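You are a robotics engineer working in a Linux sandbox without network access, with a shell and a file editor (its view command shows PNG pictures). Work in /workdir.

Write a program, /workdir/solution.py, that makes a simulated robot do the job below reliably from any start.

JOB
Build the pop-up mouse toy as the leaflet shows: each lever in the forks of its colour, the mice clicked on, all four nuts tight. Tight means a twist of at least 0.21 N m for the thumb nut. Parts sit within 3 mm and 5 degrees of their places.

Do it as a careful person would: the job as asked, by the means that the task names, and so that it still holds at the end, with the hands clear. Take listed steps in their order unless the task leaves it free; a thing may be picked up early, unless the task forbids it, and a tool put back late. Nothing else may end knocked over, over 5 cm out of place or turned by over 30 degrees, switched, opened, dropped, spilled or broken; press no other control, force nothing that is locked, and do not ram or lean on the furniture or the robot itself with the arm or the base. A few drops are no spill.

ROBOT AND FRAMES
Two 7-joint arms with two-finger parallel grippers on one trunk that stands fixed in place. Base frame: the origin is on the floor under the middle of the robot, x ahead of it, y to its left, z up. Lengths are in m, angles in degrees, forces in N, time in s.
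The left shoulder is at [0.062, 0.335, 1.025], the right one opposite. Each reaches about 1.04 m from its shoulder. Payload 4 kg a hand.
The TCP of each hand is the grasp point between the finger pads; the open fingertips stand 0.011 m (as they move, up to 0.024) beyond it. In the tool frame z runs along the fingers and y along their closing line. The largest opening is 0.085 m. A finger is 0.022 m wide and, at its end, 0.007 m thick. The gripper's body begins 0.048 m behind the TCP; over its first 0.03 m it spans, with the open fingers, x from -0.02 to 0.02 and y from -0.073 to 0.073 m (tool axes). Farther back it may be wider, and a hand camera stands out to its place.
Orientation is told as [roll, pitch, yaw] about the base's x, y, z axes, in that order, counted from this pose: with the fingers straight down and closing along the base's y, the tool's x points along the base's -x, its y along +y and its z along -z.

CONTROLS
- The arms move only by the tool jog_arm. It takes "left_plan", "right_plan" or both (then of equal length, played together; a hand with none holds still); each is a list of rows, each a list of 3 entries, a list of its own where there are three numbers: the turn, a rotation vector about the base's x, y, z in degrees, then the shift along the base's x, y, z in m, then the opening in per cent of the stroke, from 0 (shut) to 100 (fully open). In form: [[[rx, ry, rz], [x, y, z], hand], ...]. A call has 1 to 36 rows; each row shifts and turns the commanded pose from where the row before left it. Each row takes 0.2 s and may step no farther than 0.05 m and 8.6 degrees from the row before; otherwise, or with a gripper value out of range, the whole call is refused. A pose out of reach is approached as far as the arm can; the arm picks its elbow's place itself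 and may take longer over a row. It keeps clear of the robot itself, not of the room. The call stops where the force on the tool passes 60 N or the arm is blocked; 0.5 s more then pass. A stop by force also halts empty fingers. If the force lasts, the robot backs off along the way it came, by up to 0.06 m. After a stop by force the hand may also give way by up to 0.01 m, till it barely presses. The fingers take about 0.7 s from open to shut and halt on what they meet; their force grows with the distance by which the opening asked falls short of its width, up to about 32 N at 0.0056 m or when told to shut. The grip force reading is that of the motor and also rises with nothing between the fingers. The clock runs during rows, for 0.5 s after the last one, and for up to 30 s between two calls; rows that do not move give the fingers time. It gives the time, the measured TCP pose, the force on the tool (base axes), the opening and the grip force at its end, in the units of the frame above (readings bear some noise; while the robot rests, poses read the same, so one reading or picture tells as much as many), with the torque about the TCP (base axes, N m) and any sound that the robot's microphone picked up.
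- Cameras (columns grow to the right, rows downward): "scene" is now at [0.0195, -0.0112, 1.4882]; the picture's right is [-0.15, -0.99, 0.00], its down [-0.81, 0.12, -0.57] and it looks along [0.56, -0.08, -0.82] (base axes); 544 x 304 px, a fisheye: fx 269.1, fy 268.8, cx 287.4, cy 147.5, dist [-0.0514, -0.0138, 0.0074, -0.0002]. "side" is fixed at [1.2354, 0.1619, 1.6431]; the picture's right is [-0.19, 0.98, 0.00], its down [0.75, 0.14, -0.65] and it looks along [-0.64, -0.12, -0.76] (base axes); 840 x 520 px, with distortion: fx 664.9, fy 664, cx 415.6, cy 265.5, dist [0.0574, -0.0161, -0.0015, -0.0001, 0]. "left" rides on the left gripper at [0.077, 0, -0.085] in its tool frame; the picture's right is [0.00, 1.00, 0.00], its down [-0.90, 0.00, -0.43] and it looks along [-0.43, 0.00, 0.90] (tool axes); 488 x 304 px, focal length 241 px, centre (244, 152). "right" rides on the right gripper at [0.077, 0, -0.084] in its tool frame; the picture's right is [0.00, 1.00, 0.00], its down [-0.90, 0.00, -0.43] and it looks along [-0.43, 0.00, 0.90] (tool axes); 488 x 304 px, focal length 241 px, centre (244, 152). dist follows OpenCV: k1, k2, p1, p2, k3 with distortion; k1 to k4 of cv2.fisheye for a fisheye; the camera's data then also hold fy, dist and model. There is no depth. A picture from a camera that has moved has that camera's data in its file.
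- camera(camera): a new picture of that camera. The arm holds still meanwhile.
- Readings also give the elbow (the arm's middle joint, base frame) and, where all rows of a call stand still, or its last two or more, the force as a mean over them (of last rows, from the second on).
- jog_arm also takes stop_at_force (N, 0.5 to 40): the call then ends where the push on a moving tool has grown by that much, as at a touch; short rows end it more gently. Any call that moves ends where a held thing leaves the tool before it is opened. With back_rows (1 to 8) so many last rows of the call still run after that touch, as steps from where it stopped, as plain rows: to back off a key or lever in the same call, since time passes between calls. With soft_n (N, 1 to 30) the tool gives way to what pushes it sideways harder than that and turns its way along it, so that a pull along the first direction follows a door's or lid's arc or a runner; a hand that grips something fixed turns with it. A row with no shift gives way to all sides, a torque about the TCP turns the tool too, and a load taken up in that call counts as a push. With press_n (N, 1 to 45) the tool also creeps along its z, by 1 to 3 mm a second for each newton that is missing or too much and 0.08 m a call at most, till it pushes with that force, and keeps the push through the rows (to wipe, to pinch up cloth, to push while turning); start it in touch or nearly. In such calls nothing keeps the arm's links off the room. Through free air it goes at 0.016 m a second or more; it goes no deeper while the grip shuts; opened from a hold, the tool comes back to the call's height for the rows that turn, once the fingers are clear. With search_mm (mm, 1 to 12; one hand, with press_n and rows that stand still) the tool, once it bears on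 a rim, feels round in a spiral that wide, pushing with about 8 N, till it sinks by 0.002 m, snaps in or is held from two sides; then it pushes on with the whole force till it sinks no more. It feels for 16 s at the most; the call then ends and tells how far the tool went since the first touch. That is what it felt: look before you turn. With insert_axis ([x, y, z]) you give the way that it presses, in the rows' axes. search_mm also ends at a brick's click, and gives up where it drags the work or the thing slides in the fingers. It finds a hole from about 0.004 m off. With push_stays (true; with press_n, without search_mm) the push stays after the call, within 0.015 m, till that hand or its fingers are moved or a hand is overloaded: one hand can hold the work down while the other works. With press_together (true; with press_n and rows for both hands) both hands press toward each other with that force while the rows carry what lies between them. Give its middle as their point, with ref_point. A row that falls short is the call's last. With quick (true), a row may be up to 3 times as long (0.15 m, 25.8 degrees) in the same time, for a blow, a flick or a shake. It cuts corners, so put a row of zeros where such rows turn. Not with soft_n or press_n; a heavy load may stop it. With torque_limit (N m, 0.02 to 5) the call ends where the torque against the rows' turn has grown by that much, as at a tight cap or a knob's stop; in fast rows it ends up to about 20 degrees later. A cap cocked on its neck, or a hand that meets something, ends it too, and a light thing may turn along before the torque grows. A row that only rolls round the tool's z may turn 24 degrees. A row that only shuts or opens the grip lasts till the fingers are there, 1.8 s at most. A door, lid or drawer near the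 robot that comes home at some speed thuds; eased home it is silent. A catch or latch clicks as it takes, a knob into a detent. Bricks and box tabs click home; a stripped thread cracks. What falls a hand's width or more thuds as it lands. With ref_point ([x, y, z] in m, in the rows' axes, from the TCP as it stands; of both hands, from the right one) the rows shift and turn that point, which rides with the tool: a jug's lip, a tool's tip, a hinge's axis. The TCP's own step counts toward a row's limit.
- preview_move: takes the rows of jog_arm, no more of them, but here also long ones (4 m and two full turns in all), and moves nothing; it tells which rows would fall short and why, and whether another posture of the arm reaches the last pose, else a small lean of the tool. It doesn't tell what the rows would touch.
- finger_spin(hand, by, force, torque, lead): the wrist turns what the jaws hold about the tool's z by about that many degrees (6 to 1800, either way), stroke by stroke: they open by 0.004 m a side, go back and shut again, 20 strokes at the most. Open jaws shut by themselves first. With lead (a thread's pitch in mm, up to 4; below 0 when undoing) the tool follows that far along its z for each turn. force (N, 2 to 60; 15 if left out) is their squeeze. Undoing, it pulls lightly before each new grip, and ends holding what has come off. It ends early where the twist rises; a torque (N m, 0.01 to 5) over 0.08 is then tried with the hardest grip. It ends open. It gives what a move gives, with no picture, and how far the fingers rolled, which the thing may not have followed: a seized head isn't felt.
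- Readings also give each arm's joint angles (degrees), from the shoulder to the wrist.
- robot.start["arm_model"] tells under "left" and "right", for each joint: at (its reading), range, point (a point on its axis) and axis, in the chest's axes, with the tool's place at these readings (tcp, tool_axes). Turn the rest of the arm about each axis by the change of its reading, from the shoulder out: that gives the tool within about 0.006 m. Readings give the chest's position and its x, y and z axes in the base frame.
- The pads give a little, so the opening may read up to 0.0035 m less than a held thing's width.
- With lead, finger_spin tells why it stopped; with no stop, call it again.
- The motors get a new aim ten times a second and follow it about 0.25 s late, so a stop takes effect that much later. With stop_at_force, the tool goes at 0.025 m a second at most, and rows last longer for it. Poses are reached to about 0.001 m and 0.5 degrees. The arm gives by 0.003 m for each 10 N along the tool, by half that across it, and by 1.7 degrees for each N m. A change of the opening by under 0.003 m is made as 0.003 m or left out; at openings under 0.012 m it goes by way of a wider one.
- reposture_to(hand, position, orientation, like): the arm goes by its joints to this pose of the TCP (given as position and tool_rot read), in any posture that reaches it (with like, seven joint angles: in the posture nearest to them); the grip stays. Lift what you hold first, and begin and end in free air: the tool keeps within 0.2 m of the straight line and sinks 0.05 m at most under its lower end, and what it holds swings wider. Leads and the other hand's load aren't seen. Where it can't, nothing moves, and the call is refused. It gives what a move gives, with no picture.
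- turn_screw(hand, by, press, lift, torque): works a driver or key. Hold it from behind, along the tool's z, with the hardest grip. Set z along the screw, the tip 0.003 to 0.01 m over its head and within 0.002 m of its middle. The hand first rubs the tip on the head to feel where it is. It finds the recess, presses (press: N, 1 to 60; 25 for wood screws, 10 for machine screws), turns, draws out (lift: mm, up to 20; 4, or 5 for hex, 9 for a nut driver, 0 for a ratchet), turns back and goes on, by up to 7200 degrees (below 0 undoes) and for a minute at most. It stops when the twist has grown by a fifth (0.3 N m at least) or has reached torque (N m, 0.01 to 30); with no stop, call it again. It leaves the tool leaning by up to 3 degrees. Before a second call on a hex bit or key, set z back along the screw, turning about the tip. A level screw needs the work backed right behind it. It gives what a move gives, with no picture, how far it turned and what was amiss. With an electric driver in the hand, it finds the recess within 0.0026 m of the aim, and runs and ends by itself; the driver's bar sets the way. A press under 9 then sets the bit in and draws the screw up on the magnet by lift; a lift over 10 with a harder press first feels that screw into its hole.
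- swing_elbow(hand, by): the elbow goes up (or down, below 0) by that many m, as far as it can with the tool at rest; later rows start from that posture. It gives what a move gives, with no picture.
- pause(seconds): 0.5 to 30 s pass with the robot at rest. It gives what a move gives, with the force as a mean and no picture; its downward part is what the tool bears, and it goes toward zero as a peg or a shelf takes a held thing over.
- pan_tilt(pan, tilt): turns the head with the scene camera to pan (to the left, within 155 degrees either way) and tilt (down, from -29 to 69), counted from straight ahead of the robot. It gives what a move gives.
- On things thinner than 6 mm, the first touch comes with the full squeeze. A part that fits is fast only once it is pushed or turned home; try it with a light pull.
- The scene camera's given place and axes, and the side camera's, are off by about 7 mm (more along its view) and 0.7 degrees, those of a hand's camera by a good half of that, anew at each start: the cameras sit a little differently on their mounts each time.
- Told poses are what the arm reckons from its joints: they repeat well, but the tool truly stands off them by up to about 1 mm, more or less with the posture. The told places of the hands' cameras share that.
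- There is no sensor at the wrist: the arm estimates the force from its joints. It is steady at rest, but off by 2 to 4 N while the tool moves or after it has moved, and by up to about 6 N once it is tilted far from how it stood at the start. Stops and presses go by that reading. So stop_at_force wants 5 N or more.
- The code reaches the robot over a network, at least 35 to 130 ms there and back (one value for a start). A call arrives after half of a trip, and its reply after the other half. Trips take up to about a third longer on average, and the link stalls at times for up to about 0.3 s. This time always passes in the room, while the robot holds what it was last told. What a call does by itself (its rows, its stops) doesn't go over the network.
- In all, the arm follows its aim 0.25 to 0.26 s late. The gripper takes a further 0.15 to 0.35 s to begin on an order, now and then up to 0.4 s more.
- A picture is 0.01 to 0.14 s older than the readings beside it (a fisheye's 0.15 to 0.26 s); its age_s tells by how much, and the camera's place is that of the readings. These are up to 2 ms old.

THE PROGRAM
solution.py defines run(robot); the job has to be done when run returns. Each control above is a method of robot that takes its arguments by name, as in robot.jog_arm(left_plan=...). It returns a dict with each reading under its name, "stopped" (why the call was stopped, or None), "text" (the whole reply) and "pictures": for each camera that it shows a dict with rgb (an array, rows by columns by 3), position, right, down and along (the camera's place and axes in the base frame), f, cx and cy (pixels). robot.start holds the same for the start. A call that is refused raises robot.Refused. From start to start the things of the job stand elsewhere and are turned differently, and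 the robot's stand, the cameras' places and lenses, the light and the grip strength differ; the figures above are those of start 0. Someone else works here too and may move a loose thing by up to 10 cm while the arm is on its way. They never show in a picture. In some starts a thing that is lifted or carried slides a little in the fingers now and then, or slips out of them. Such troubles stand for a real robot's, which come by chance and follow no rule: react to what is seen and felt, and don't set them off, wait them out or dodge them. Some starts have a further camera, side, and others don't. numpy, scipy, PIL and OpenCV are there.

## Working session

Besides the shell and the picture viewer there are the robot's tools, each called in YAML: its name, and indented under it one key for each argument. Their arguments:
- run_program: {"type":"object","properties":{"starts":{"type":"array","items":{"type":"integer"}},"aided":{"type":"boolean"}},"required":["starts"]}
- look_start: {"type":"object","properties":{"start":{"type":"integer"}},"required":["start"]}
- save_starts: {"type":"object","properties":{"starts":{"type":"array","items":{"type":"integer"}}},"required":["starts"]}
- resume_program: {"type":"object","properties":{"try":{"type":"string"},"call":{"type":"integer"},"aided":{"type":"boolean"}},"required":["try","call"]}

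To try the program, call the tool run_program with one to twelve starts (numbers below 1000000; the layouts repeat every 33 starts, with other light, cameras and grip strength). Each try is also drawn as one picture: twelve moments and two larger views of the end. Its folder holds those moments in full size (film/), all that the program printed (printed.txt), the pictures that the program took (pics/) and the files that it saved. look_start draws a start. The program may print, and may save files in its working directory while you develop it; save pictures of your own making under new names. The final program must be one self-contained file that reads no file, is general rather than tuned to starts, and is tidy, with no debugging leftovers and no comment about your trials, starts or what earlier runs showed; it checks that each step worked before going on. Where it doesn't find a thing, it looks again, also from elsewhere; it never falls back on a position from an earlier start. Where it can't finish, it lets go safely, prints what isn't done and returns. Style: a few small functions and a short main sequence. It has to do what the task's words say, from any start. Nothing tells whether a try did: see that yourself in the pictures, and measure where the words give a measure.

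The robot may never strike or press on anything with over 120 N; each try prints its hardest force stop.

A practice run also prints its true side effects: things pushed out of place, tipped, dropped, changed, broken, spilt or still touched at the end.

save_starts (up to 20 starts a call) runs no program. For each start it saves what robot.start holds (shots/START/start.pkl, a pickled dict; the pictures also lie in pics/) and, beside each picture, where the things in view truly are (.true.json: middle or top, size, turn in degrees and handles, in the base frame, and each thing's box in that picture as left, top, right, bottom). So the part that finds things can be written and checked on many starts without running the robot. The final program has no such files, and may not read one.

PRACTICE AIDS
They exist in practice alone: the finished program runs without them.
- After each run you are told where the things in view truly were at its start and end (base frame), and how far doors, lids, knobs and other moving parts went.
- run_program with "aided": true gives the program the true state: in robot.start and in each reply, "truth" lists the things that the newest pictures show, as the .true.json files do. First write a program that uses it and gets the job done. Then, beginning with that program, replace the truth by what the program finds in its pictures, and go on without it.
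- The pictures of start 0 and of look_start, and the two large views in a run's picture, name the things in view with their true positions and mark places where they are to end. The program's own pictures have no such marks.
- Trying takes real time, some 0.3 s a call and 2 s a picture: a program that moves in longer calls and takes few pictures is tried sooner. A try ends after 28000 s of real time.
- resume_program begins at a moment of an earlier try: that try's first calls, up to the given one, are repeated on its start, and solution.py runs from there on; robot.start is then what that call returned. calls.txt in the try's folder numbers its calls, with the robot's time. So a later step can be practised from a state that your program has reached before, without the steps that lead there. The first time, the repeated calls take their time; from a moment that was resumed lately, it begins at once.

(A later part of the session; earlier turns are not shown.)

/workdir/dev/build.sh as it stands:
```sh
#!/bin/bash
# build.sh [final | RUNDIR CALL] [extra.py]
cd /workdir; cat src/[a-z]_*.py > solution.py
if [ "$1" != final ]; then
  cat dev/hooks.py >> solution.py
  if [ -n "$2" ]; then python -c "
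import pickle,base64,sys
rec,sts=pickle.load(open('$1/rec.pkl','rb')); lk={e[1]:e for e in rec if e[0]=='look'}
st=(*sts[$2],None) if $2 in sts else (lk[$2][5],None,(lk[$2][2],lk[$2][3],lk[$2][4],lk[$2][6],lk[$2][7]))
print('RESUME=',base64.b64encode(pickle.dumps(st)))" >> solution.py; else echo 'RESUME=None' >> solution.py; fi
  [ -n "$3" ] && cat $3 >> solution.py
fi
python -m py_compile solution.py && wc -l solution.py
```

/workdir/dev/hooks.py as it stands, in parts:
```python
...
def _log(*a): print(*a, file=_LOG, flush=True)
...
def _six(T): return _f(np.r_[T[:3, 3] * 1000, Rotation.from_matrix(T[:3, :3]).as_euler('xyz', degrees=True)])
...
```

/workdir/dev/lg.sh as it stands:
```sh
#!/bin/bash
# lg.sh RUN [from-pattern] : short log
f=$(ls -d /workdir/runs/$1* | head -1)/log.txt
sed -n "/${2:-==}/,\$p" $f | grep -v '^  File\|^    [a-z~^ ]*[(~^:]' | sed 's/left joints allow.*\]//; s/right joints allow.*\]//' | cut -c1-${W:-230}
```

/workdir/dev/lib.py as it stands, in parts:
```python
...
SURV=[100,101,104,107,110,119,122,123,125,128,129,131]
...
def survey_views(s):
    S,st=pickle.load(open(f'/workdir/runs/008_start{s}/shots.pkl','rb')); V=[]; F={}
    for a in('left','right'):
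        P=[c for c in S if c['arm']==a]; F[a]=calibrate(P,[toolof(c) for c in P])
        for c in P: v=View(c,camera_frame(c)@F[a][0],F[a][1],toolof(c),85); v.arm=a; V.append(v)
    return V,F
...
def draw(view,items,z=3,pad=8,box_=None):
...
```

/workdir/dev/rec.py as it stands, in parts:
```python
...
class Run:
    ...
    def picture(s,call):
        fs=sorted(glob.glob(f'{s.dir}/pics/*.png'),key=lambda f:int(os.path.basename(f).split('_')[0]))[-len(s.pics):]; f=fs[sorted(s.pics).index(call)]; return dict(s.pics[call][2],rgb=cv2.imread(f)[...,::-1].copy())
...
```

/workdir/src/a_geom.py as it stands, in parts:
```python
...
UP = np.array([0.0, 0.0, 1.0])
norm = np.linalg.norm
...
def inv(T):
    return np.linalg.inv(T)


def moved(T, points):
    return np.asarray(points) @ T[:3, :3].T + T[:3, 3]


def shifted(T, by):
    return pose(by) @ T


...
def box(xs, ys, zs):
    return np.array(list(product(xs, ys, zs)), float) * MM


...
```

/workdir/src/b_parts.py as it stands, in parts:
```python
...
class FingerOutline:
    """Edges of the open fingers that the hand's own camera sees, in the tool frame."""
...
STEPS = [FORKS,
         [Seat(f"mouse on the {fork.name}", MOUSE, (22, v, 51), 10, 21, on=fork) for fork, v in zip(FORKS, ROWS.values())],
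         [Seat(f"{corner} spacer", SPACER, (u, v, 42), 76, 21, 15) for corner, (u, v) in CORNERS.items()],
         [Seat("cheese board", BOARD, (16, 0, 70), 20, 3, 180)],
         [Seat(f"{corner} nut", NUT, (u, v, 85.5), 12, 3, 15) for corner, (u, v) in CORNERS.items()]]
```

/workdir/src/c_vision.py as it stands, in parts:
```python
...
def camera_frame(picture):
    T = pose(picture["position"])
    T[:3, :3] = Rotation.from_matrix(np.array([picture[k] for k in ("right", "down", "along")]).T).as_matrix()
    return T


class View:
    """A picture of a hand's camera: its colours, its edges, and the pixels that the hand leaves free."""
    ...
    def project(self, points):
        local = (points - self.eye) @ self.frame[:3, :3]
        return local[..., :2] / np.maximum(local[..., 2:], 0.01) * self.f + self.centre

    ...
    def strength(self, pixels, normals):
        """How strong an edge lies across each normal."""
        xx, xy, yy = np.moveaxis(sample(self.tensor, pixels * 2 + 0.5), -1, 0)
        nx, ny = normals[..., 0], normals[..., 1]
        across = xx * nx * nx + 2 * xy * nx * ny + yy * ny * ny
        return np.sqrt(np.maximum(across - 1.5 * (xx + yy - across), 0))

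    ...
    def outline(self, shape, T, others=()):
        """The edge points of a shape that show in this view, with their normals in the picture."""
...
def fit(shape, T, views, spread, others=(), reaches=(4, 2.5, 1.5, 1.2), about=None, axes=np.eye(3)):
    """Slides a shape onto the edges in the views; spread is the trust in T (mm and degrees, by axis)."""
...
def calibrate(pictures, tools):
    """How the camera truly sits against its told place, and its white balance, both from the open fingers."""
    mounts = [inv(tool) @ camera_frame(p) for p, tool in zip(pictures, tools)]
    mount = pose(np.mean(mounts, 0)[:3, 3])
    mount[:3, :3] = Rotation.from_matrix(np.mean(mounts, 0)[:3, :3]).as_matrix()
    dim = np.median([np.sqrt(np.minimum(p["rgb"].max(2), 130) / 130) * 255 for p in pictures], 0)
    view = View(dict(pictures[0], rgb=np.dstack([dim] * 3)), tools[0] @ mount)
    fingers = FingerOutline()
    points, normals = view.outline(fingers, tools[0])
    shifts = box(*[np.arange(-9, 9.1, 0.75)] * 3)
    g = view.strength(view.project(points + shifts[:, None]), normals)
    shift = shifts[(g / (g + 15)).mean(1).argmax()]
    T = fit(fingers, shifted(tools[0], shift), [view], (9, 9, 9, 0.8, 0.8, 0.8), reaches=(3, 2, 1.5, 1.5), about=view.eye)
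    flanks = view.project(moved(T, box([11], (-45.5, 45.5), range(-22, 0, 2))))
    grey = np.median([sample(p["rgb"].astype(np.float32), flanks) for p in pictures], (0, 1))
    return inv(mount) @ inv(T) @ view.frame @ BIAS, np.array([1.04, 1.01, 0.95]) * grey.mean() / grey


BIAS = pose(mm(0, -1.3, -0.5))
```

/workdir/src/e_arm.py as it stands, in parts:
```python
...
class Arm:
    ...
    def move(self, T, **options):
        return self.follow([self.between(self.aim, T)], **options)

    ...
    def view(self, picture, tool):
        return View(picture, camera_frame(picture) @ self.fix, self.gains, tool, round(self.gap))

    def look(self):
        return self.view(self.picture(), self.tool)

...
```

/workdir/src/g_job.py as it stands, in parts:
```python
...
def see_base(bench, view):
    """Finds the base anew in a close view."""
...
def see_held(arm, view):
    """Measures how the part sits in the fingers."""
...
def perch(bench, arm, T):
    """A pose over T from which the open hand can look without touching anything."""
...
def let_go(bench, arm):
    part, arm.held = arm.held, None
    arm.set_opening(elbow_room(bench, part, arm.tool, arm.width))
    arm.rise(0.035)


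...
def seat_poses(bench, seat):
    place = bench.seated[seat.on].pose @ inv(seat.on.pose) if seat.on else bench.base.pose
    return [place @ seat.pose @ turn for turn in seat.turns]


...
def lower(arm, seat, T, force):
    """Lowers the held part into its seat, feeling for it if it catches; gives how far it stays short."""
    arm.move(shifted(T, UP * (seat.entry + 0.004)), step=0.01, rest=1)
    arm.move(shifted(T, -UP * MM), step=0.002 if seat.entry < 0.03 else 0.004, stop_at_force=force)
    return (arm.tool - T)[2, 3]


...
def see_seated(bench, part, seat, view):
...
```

View /tmp/a.png

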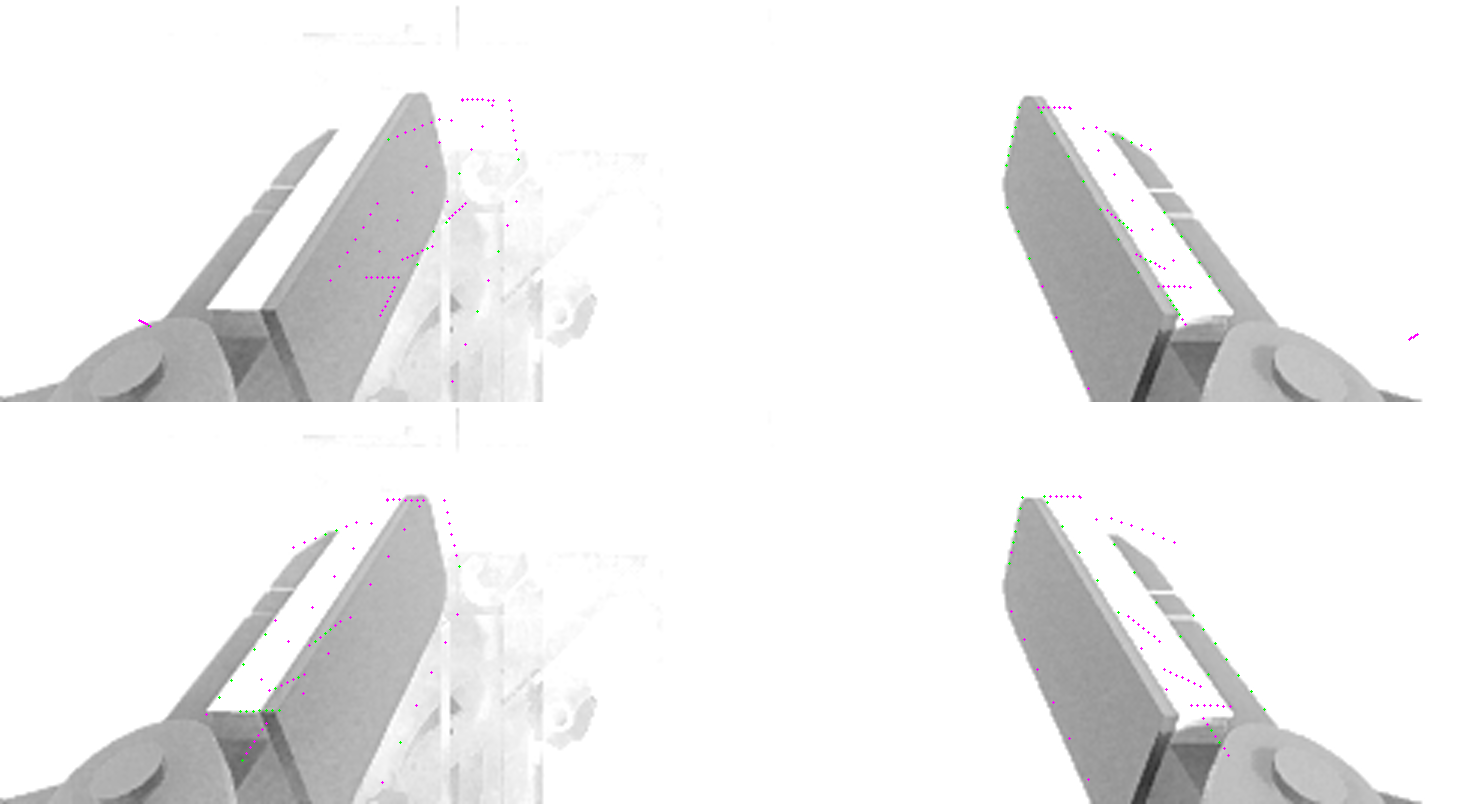

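```bash
cd /workdir; export OMP_NUM_THREADS=1 OPENBLAS_NUM_THREADS=1; python - <<'E'
import re
p='src/c_vision.py'; s=open(p).read()
old=s[s.index("    points, normals = view.outline(fingers, tools[0])\n"):s.index("    flanks = ")]
new='''    points, normals = view.outline(fingers, tools[0])

    def clearness(points):
        g = view.strength(view.project(points), normals)
        return (g / (g + 15)).mean(-1)

    shifts = box(*[np.arange(-reach, reach, 0.8) for reach in (11, 11, 19)]) @ view.frame[:3, :3].T
    likeliest = shifts[np.argsort(-np.concatenate([clearness(points + part[:, None]) for part in np.array_split(shifts, 8)]))[:30]]
    fits = [fit(fingers, shifted(tools[0], shift), [view], (9, 9, 9, 0.8, 0.8, 0.8), reaches=(3, 2, 1.5, 1.5), about=view.eye) for shift in likeliest]
    T = max(fits, key=lambda T: clearness(moved(T @ inv(tools[0]), points)))
'''
s=s.replace(old,new); open(p,'w').write(s)
E
cd dev; cat > /tmp/t.py <<'E'
import sys; sys.path.insert(0,'/workdir/dev')
from rec import *
for s in SURV:
    t0=time.time(); V,F=survey_views(s)
    print(s, *[f"{(fix[:3,3]*1000).round(1)} {Rotation.from_matrix(fix[:3,:3]).as_rotvec(degrees=True).round(2)}" for fix,g in F.values()],round(time.time()-t0))
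r=Run('011_start100')
calls=[e[1] for e in r.rec if e[0]=='pic'][9:18]
P=[r.picture(c) for c in calls]; tools=[e[3] for e in r.rec if e[0]=='view'][9:18]
fix,g=calibrate(P,tools); print(fix[:3,3]*1000, P[0]['f'])
dim = np.median([np.sqrt(np.minimum(p["rgb"].max(2), 130) / 130) * 255 for p in P], 0)
ims=[]
for F_ in (fix@inv(BIAS), survey_views(100)[1]['right'][0]@inv(BIAS)):
    v=View(dict(P[0],rgb=np.dstack([dim]*3)),camera_frame(P[0])@F_)
    ims.append(draw(v,[(FingerOutline(),tools[0])],3,box_=(0,170,488,304)))
cv2.imwrite('/tmp/a.png',np.vstack(ims))
E
python /tmp/t.py
```

```text
100 [-0.7 -4.4 -0.3] [-0.03  0.2  -0.15] [ 0.7 -0.4 11.3] [ 0.01 -0.11 -0.17] 5
101 [-1.3 -2.6  1.6] [-0.29  0.18  0.24] [ 0.8 -1.  -3.2] [-0.69 -0.09  0.48] 5
104 [-4.3 -0.7 -0. ] [-0.21 -0.37 -0.16] [-2.   2.   5.7] [-0.18  0.07  0.2 ] 4
107 [-1.7 -2.8 -3.1] [ 0.16 -0.4  -0.64] [2.7 2.4 2.1] [-0.02 -0.49 -0.3 ] 3
110 [-0.4 -3.4 -3.4] [-0.26  0.14 -0.17] [ 1.1  0.8 -4.8] [-0.27  0.06  0.25] 3
119 [0.2 2.8 7.6] [-0.06  0.39  0.18] [3.5 1.5 3.9] [-0.02 -0.41 -0.28] 3
122 [-5.6  4.4  6.5] [-0.01  0.24 -0.52] [ 1.9 -3.7 -7.5] [-0.14  0.48 -0.38] 3
123 [-1.1 -2.1  0.5] [-0.29  0.31 -0.02] [-1.3  3.6  2.7] [-0.26 -0.09 -0.26] 3
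125 [-1.5 -0.1  6.6] [ 0.42 -0.27 -0.63] [1.2 0.8 3. ] [-0.31 -0.    0.3 ] 3
128 [1.1 2.  2.8] [0.12 0.04 0.01] [-0.2 -0.  -7.6] [-0.46 -0.14 -0.21] 3
129 [ 0.3  1.  -1.4] [-0.46  0.16  0.04] [ 3.9  2.5 -7.7] [-0.36  0.16  0.07] 3
131 [ 1.1  5.2 -1.6] [ 0.45 -0.01 -0.34] [ 1.6 -0.6  2.3] [-0.53 -0.12  0.33] 3
[ 0.78 -0.47 11.35] 240.9
```

View /tmp/a.png

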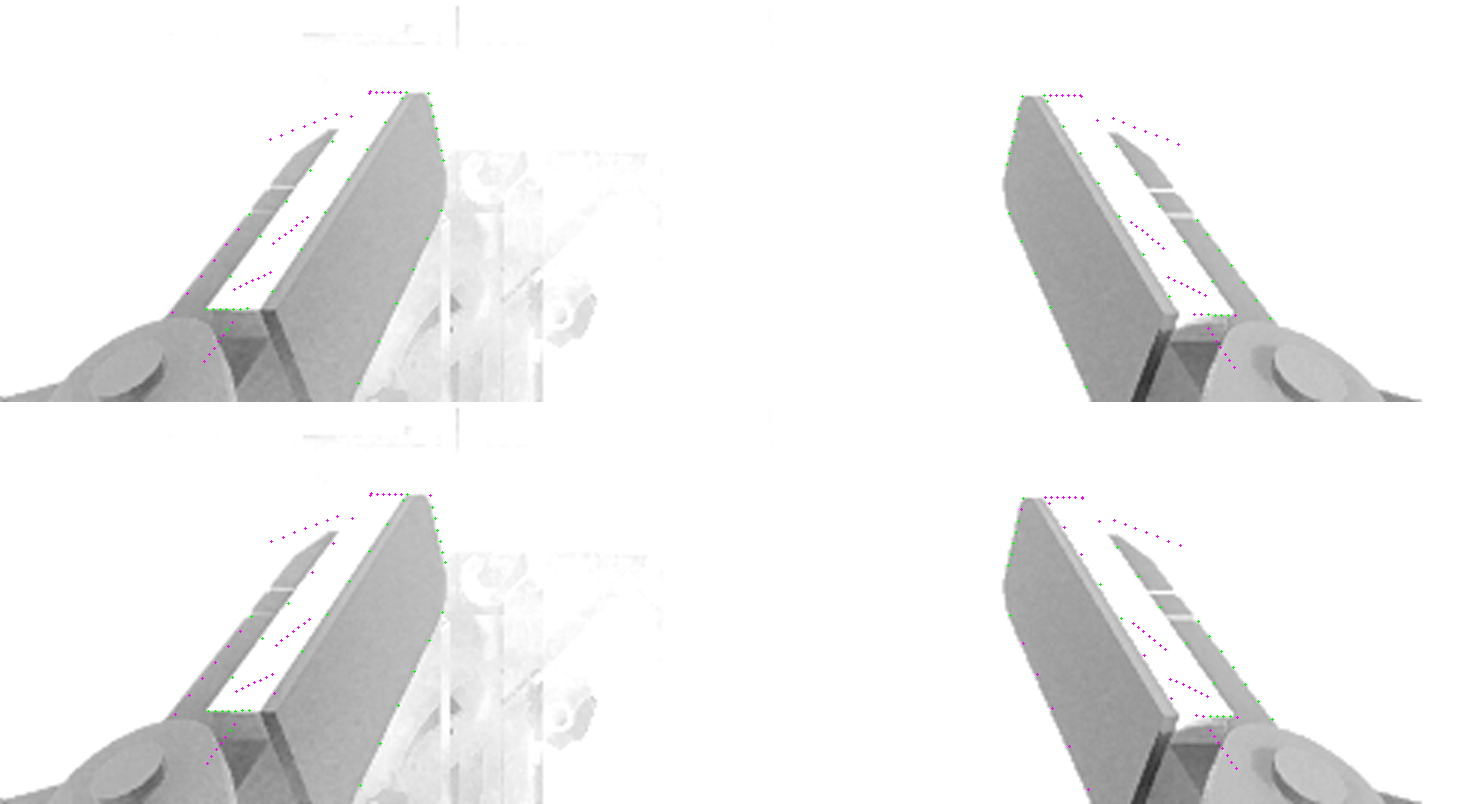

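```bash
cd /workdir; for r in 011_start101 011_start104; do W=330 dev/lg.sh $r "== mouse on the red" | grep -A5 'see_held\|see_seated mouse' | grep 'see_held\|stop_at\|press_n\|see_seated' | sed 's/ q\[[^]]*\]//; s/stopped in row \([0-9]*\) ([a-z]* hand): the force on the tool changed by as much as was asked.*/row \1/' | head -22; done; cat /tmp/x.py
```

```text
see_held [594.6 169.4 858.5 -0.3 0.4 -2.6] d[-0.1 -0.4 -1.0][-0.4 0.3 0.1] score 0.54 err[0.7 0.5 0.2] yaw0.4 tilt 0.6/0
see_held [595.8 169.2 820.7 -0.5 -0.1 -2.7] d[-0.6 0.1 0.1][-0.2 -0.1 -0.1] score 0.52 err[-0.2 0.4 -0.7] yaw0.3 tilt 0.5/0
  #142 t310 jog_ar l 8 {'stop_at_force': 8} p[595.9 170.5 832.3] r[0.0 0.3 -167.7] F[-1.2 -0.1 0.4] M[0.23 -0.11 0.02] g21.3 STOP row 8
  #143 t314 jog_ar l 20 {'press_n': 40, 'insert_axis': [0, 0, -1]} p[598.8 170.1 802.2] r[0.2 1.0 -167.7] F[-10.3 5.1 38.8] M[0.17 0.27 0.20] g20.8   | heard: snap
see_seated mouse on the red lever [0.1 -0.7 1.4 0.2 -0.5 -5.7] misfit [0.6 1.1 5.9] err[-0.7 0.0 -0.7] yaw0.4 tilt 0.3/0
see_held [592.9 124.3 859.1 -0.5 0.1 -2.4] d[-0.2 -0.2 -0.7][-0.0 0.3 0.2] score 0.52 err[-0.1 0.4 -0.3] yaw0.6 tilt 0.6/1
see_held [592.6 123.5 820.2 -0.5 -0.5 -3.0] d[-0.1 0.0 0.2][-0.0 -0.1 -0.2] score 0.52 err[-0.5 0.6 -0.2] yaw0.0 tilt 0.7/1
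  #159 t342 jog_ar l 8 {'stop_at_force': 8} p[594.1 123.9 833.0] r[0.5 0.6 177.0] F[0.6 -0.4 0.0] M[0.15 0.17 0.01] g21.9 STOP row 8
  #160 t346 jog_ar l 20 {'press_n': 40, 'insert_axis': [0, 0, -1]} p[596.4 123.1 802.0] r[0.2 1.2 177.0] F[-8.9 6.1 40.6] M[0.29 0.55 0.07] g21.6   | heard: snap
see_seated mouse on the green lever [-0.5 -0.6 -0.1 0.0 -0.1 0.1] misfit [0.7 0.1 0.5] err[-1.3 0.0 -2.1] yaw0.2 tilt 0.3/0
see_held [590.3 76.5 859.9 0.1 0.4 -0.9] d[-0.0 -0.4 -0.3][-0.0 0.2 1.4] score 0.60 err[0.4 -0.5 -0.4] yaw0.1 tilt 0.5/0
see_held [589.7 76.5 819.9 0.3 0.2 -2.3] d[-0.1 -0.3 -0.3][0.0 0.2 0.4] score 0.58 err[-0.3 -0.5 -0.5] yaw0.7 tilt 0.3/0
  #187 t407 jog_ar r 8 {'stop_at_force': 8} p[590.0 77.8 833.5] r[0.1 0.4 -109.6] F[1.0 -1.0 1.3] M[0.05 0.01 -0.02] g21.3 STOP row 8
  #188 t412 jog_ar r 20 {'press_n': 40, 'insert_axis': [0, 0, -1]} p[591.5 80.2 812.1] r[0.2 1.3 -109.7] F[-7.5 -5.7 39.8] M[-0.22 0.52 0.00] g21.3   | heard: snap
see_seated mouse on the blue lever [0.1 -0.7 1.7 -1.1 0.4 3.8] misfit [0.9 2.0 3.6] err[-0.2 -0.2 -0.5] yaw-0.4 tilt 1.0/1
see_held [586.8 30.2 860.2 -0.2 0.2 -3.7] d[-0.4 -0.7 -0.3][-0.2 0.2 0.0] score 0.59 err[0.8 0.2 -0.2] yaw0.3 tilt 0.3/0
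see_held [588.6 32.1 821.0 -0.2 0.0 -3.3] d[-0.2 0.1 -0.4][-0.0 -0.1 -0.1] score 0.61 err[0.6 0.2 -0.4] yaw0.7 tilt 0.2/0
  #227 t509 jog_ar l 8 {'stop_at_force': 8} p[589.5 32.5 832.0] r[0.0 0.1 -138.2] F[-0.2 0.9 1.0] M[-0.06 0.01 0.21] g21.9 STOP row 8
  #228 t513 jog_ar l 20 {'press_n': 40, 'insert_axis': [0, 0, -1]} p[590.3 32.0 812.6] r[2.2 0.3 -138.2] F[-16.3 11.1 39.7] M[-0.48 -0.31 -0.01] g21.6   | heard: snap
see_seated mouse on the white lever [-0.1 0.2 2.4 -1.8 -0.0 -0.8] misfit [0.7 2.5 1.7] err[1.2 0.8 0.4] yaw1.3 tilt 1.8/1
see_held [625.8 201.7 887.8 -0.4 0.2 -92.0] d[-0.3 0.5 -0.5][0.4 0.3 0.0] score 0.67 err[0.8 0.7 -1.2] yaw-144.0 tilt 0.4/1
  #242 t542 jog_ar l 22 {'stop_at_force': 9} p[626.9 200.4 821.7] r[0.1 0.1 118.1] F[-0.3 -0.3 5.4] M[0.22 0.13 0.14] g18.9  
see_held [653.6 23.4 860.9 -0.0 0.1 0.1] d[0.3 -0.4 0.8][0.2 0.1 0.6] score 0.65 err[-0.4 -0.6 0.5] yaw0.1 tilt 0.1/1
see_held [653.3 23.2 822.3 0.1 0.2 -0.3] d[-0.2 -0.3 0.5][0.1 0.1 -0.4] score 0.69 err[0.4 -0.8 0.9] yaw-0.3 tilt 0.2/1
  #152 t319 jog_ar r 8 {'stop_at_force': 8} p[651.1 26.9 833.3] r[-0.3 -10.6 -45.5] F[0.4 0.8 2.0] M[-0.19 -0.02 0.01] g22.1 STOP row 8
  #153 t324 jog_ar r 20 {'press_n': 40, 'insert_axis': [0, 0, -1]} p[652.1 27.0 814.9] r[0.9 -11.2 -46.1] F[-13.7 -8.9 40.2] M[-0.31 -0.05 -0.06] g21.5   | heard: snap
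see_seated mouse on the red lever [0.2 -2.0 0.9 0.3 0.1 -0.8] misfit [1.3 1.2 0.8] err[0.3 -0.4 0.4] yaw-0.8 tilt 0.2/0
see_held [656.4 -18.4 859.8 -0.2 0.1 -0.2] d[0.4 0.2 -0.1][-0.3 -0.0 0.3] score 0.60 err[-0.6 -0.3 0.5] yaw0.8 tilt 0.2/0
see_held [656.2 -18.8 821.3 -0.4 -0.0 -0.7] d[-0.3 -0.2 -0.0][-0.2 -0.1 -0.0] score 0.58 err[-0.8 -0.7 -0.0] yaw0.3 tilt 0.4/0
  #170 t358 jog_ar l 8 {'stop_at_force': 8} p[652.9 -20.2 834.5] r[-0.5 9.6 -166.0] F[0.4 0.5 0.8] M[0.04 0.14 0.01] g21.1 STOP row 8
  #171 t362 jog_ar l 20 {'press_n': 40, 'insert_axis': [0, 0, -1]} p[656.8 -20.5 804.7] r[0.7 10.6 -165.8] F[-10.7 8.8 39.3] M[-0.06 0.26 0.02] g21.1   | heard: snap
see_seated mouse on the green lever [-0.4 -0.4 0.5 -0.0 0.2 -5.9] misfit [0.6 1.3 6.3] err[-0.3 -0.5 -0.1] yaw-1.0 tilt 0.5/0
see_held [654.8 -65.3 860.7 0.2 -0.0 -0.6] d[-0.1 0.3 0.4][0.3 -0.8 0.9] score 0.62 err[-1.2 -0.4 0.4] yaw0.4 tilt 0.2/0
see_held [655.8 -64.9 820.8 0.5 0.2 -1.0] d[0.5 0.1 0.1][0.2 -0.2 0.1] score 0.59 err[-0.2 -0.1 0.5] yaw0.0 tilt 0.5/1
  #198 t422 jog_ar r 8 {'stop_at_force': 8} p[655.7 -65.2 832.2] r[-0.7 -1.5 -152.0] F[0.0 -1.4 0.6] M[0.05 -0.08 -0.19] g21.5 STOP row 7
  #199 t427 jog_ar r 20 {'press_n': 40, 'insert_axis': [0, 0, -1]} p[658.8 -62.2 812.7] r[-0.6 -0.4 -152.1] F[-10.9 -4.8 39.6] M[0.04 -0.07 -0.11] g21.1   | heard: snap
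see_seated mouse on the blue lever [0.3 0.1 1.3 -0.1 -0.0 3.9] misfit [0.6 2.9 4.0] err[-0.4 -0.3 0.9] yaw-0.1 tilt 0.2/0
see_held [654.5 -110.9 860.1 -0.6 0.5 -0.5] d[-0.2 -0.1 0.2][-0.3 0.3 0.2] score 0.60 err[-0.4 0.3 0.7] yaw0.5 tilt 0.7/0
see_held [653.7 -111.7 821.6 -0.2 0.9 -0.8] d[0.1 -0.1 -0.1][0.0 0.2 -0.1] score 0.61 err[-0.1 -0.6 0.2] yaw0.2 tilt 0.9/0
  #228 t488 jog_ar l 8 {'stop_at_force': 8} p[652.9 -108.5 835.5] r[0.2 10.0 119.1] F[1.1 -1.4 1.2] M[0.38 0.28 0.01] g21.5 STOP row 8
  #229 t493 jog_ar l 20 {'press_n': 40, 'insert_axis': [0, 0, -1]} p[654.9 -112.3 815.3] r[-0.2 11.6 119.1] F[-11.1 6.4 40.0] M[0.14 0.49 0.10] g21.1  
see_seated mouse on the white lever [-0.7 1.0 3.3 6.0 3.3 9.5] misfit [1.7 4.2 11.3] err[-0.6 -1.2 1.4] yaw0.5 tilt 7.1/7
see_held [684.9 61.9 887.9 0.3 -0.8 44.0] d[0.1 0.1 0.1][0.5 -0.7 -0.0] score 0.72 err[-1.1 -2.1 -4.1] yaw136.0 tilt 0.8/1
  #244 t524 jog_ar r 22 {'stop_at_force': 9} p[684.1 59.7 891.7] r[-0.2 9.2 -136.0] F[-1.3 -0.6 -0.4] M[0.11 -0.11 -0.19] g20.1 STOP row 6
def resume(bench):
    arm=bench.arms[0]; seat=STEPS[4][0]
    for t in bench.seated.values(): t.pose=shifted(t.pose,UP*.001)
    view=arm.look(); see_held(arm,view); see_base(bench,view)
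    tgt=min(seat_poses(bench,seat),key=lambda T:norm(T-arm.held.pose))
    T=levelled(tgt)@arm.hold; T=hand(T[:3,3],heading(T[:3,0])+180)
    P=shifted(T,mm(.2,1,0))
    arm.move(shifted(P,UP*.015),step=.01,rest=2)
    arm.move(shifted(P,UP*.003),step=.001,stop_at_force=5)
    for k in range(4):
        st=arm.call('finger_spin',hand='left',by=1800,lead=1.25,torque=.3); print({k:v for k,v in arm.reading.items() if not k.startswith(('left_','right_','chest','head','truth','pictures'))}['text'][-300:], [k for k in arm.reading if not k.startswith(('left_','right_'))])
        if st: break
    arm.aim=arm.tool; arm.held=None
    arm.set_opening(0)
    for lim in (.15,.22,.3):
        arm.follow([[turned(arm.aim,[0,0,-15],arm.aim[:3,3])]],torque_limit=lim); _log(arm.reading['text'][:200])
        arm.set_opening(36); arm.set_opening(0)
    arm.set_opening(40); arm.rise(.05); arm.set_opening(85); view=arm.look(); see_base(bench,view); _log([t for t in _N['truth'] if 'nut' in t['name']])
```

```bash
cd /workdir; cat > /tmp/x.py <<'E'
def resume(bench):
    arm=bench.arms[0]; seat=STEPS[1][0]; part=arm.held
    view=arm.look(); see_held(arm,view); see_base(bench,view)
    tgt=min(seat_poses(bench,seat),key=lambda T:norm(T-arm.held.pose))
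    T=tgt@arm.hold; _log('T',_six(T))
    lower(arm,seat,T,8)
    for f in (12,16,20,25,30,35,40):
        arm.move(shifted(T,-UP*f*.0003),step=.001,stop_at_force=f,rest=0)
        _log('over',(arm.tool-T)[:3,3]*1000)
        if 'snap' in arm.reading['text']: break
    view=arm.look(); see_held(arm,view)
    let_go(bench,arm); arm.opening=85
    arm.move(perch(bench, arm, shifted(arm.aim, -UP * 0.035)), rest=3)
    see_seated(bench, part, seat, arm.look())
    _log([t for t in _N['truth'] if 'mouse' in t['name'] or 'base' in t['name'] or 'red' in t['name']])
E
dev/build.sh runs/011_start101 140 /tmp/x.py
```

```text
1436 solution.py
```

resume_program:
  try: "011_start101"
  call: 140
  aided: true

```text
start 101: the program ran to its end; ended at 316 s after 7 calls; force stops 0; side effects: toy mouse3 is still touched; picture: runs/014_start101/film.png
truly, at the start (base frame, m): toy base middle [0.57, 0.102, 0.795], turned -93.0 degrees; red paddle lever middle [0.604, 0.383, 0.78], turned -90.0 degrees; green paddle lever middle [0.531, 0.522, 0.777], turned 76.0 degrees; blue paddle lever middle [0.604, 0.319, 0.78], turned -90.0 degrees; white paddle lever middle [0.604, 0.447, 0.78], turned -90.0 degrees; wooden spacer middle [0.474, -0.288, 0.783], turned 46.0 degrees; wooden spacer middle [0.54, -0.163, 0.783], turned -90.0 degrees; wooden spacer middle [0.54, -0.227, 0.783], turned -90.0 degrees; wooden spacer middle [0.551, -0.123, 0.783], turned 66.0 degrees; cheese board middle [0.635, -0.195, 0.775], turned -90.0 degrees; mouse head middle [0.63, 0.615, 0.76], turned 92.0 degrees; mouse head middle [0.47, 0.447, 0.768], turned -90.0 degrees; mouse head middle [0.418, 0.17, 0.76], turned -142.0 degrees; mouse head middle [0.386, 0.487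, 0.761], turned 21.0 degrees; thumb nut middle [0.741, -0.069, 0.757], turned -65.0 degrees; thumb nut middle [0.429, -0.208, 0.763], turned 52.0 degrees
truly, at the end (base frame, m): toy base middle [0.57, 0.102, 0.795], turned -93.0 degrees; red paddle lever middle [0.54, 0.173, 0.796], turned -94.0 degrees; green paddle lever middle [0.537, 0.126, 0.795], turned -93.0 degrees; blue paddle lever middle [0.534, 0.08, 0.795], turned -93.0 degrees; white paddle lever middle [0.532, 0.035, 0.795], turned -93.0 degrees; wooden spacer middle [0.474, -0.288, 0.783], turned 46.0 degrees; wooden spacer middle [0.54, -0.163, 0.783], turned -90.0 degrees; wooden spacer middle [0.54, -0.227, 0.783], turned -90.0 degrees; wooden spacer middle [0.551, -0.123, 0.783], turned 66.0 degrees; cheese board middle [0.635, -0.195, 0.775], turned -90.0 degrees; mouse head middle [0.63, 0.615, 0.76], turned 92.0 degrees; mouse head middle [0.47, 0.447, 0.768], turned -90.0 degrees; mouse head middle [0.597, 0.17, 0.814], turned -95.0 degrees; mouse head middle [0.386, 0.487, 0.761], turned 21.0 degrees; thumb nut middle [0.741, -0.069, 0.757], turned -65.0 degrees; thumb nut middle [0.429, -0.208, 0.763], turned 52.0 degrees
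a, **k)
             ~^^^^^^^^^
  File "solution.py", line 1070, in see_held
    raise Mishap(f"the {part.kind.name} sits askew in the fingers")
<run_path>.Mishap: the mouse sits askew in the fingers
```

```bash
cd /workdir; W=330 dev/lg.sh 014 "see_" | sed 's/ q\[[^]]*\]//; s/stopped in row \([0-9]*\) ([a-z]* hand): the force on the tool changed by as much as was asked[^|]*/row \1/'; cd dev; RAW=1 Z=2 python rec.py /tmp/a.png 014_start101 142 146 2>&1 | tail -1; ls ../runs/014*/pics
```

```text
see_held [596.1 169.1 820.8 -0.5 -0.3 -2.7] d[-0.4 0.0 0.2][-0.1 -0.3 -0.1] score 0.54 err[-0.0 0.2 -0.5] yaw0.3 tilt 0.5/0
    settle base 0.79 0.4s
see_base [570.4 101.6 748.7 -0.1 0.1 -2.8] d[0.3 0.4 -0.7][0.2 -0.3 -0.0] err[0.4 -0.3 -1.3] yaw0.2 tilt 0.1/0
T [596.2 169.8 826.7 -179.8 -0.3 12.4]
  #143 t308 jog_ar l 2  p[595.9 170.1 840.7] r[0.0 0.3 -167.7] F[0.3 1.1 -0.4] M[-0.01 0.03 0.05] g21.3  
  #144 t311 jog_ar l 8 {'stop_at_force': 8} p[596.3 170.1 832.2] r[0.0 0.3 -167.7] F[-0.2 0.6 -1.8] M[0.08 0.00 0.08] g21.3 STOP row 8| stopped in r
  #145 t313 jog_ar l 10 {'stop_at_force': 12} p[595.9 169.9 831.2] r[-0.5 0.4 -167.7] F[1.1 0.4 1.4] M[0.07 0.17 0.06] g21.3 STOP row 9| stopped in 
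over [-0.27539153  0.11123779  4.52877259]
  #146 t316 jog_ar l 10 {'stop_at_force': 16} p[596.8 170.4 827.8] r[-0.1 0.3 -167.2] F[-3.0 0.9 8.3] M[0.08 -0.16 0.07] g21.3   | heard: snap
over [0.62460847 0.61123779 1.12877259]
!! see_held: Mishap the mouse sits askew in the fingers
Traceback (most recent call last):
<run_path>.Mishap: the mouse sits askew in the fingers

END t316 calls 147 pics 2 cpu 3
KeyError: 146
169_left.json
169_left.png
171_left.json
171_left.png
177_left.json
177_left.png
```

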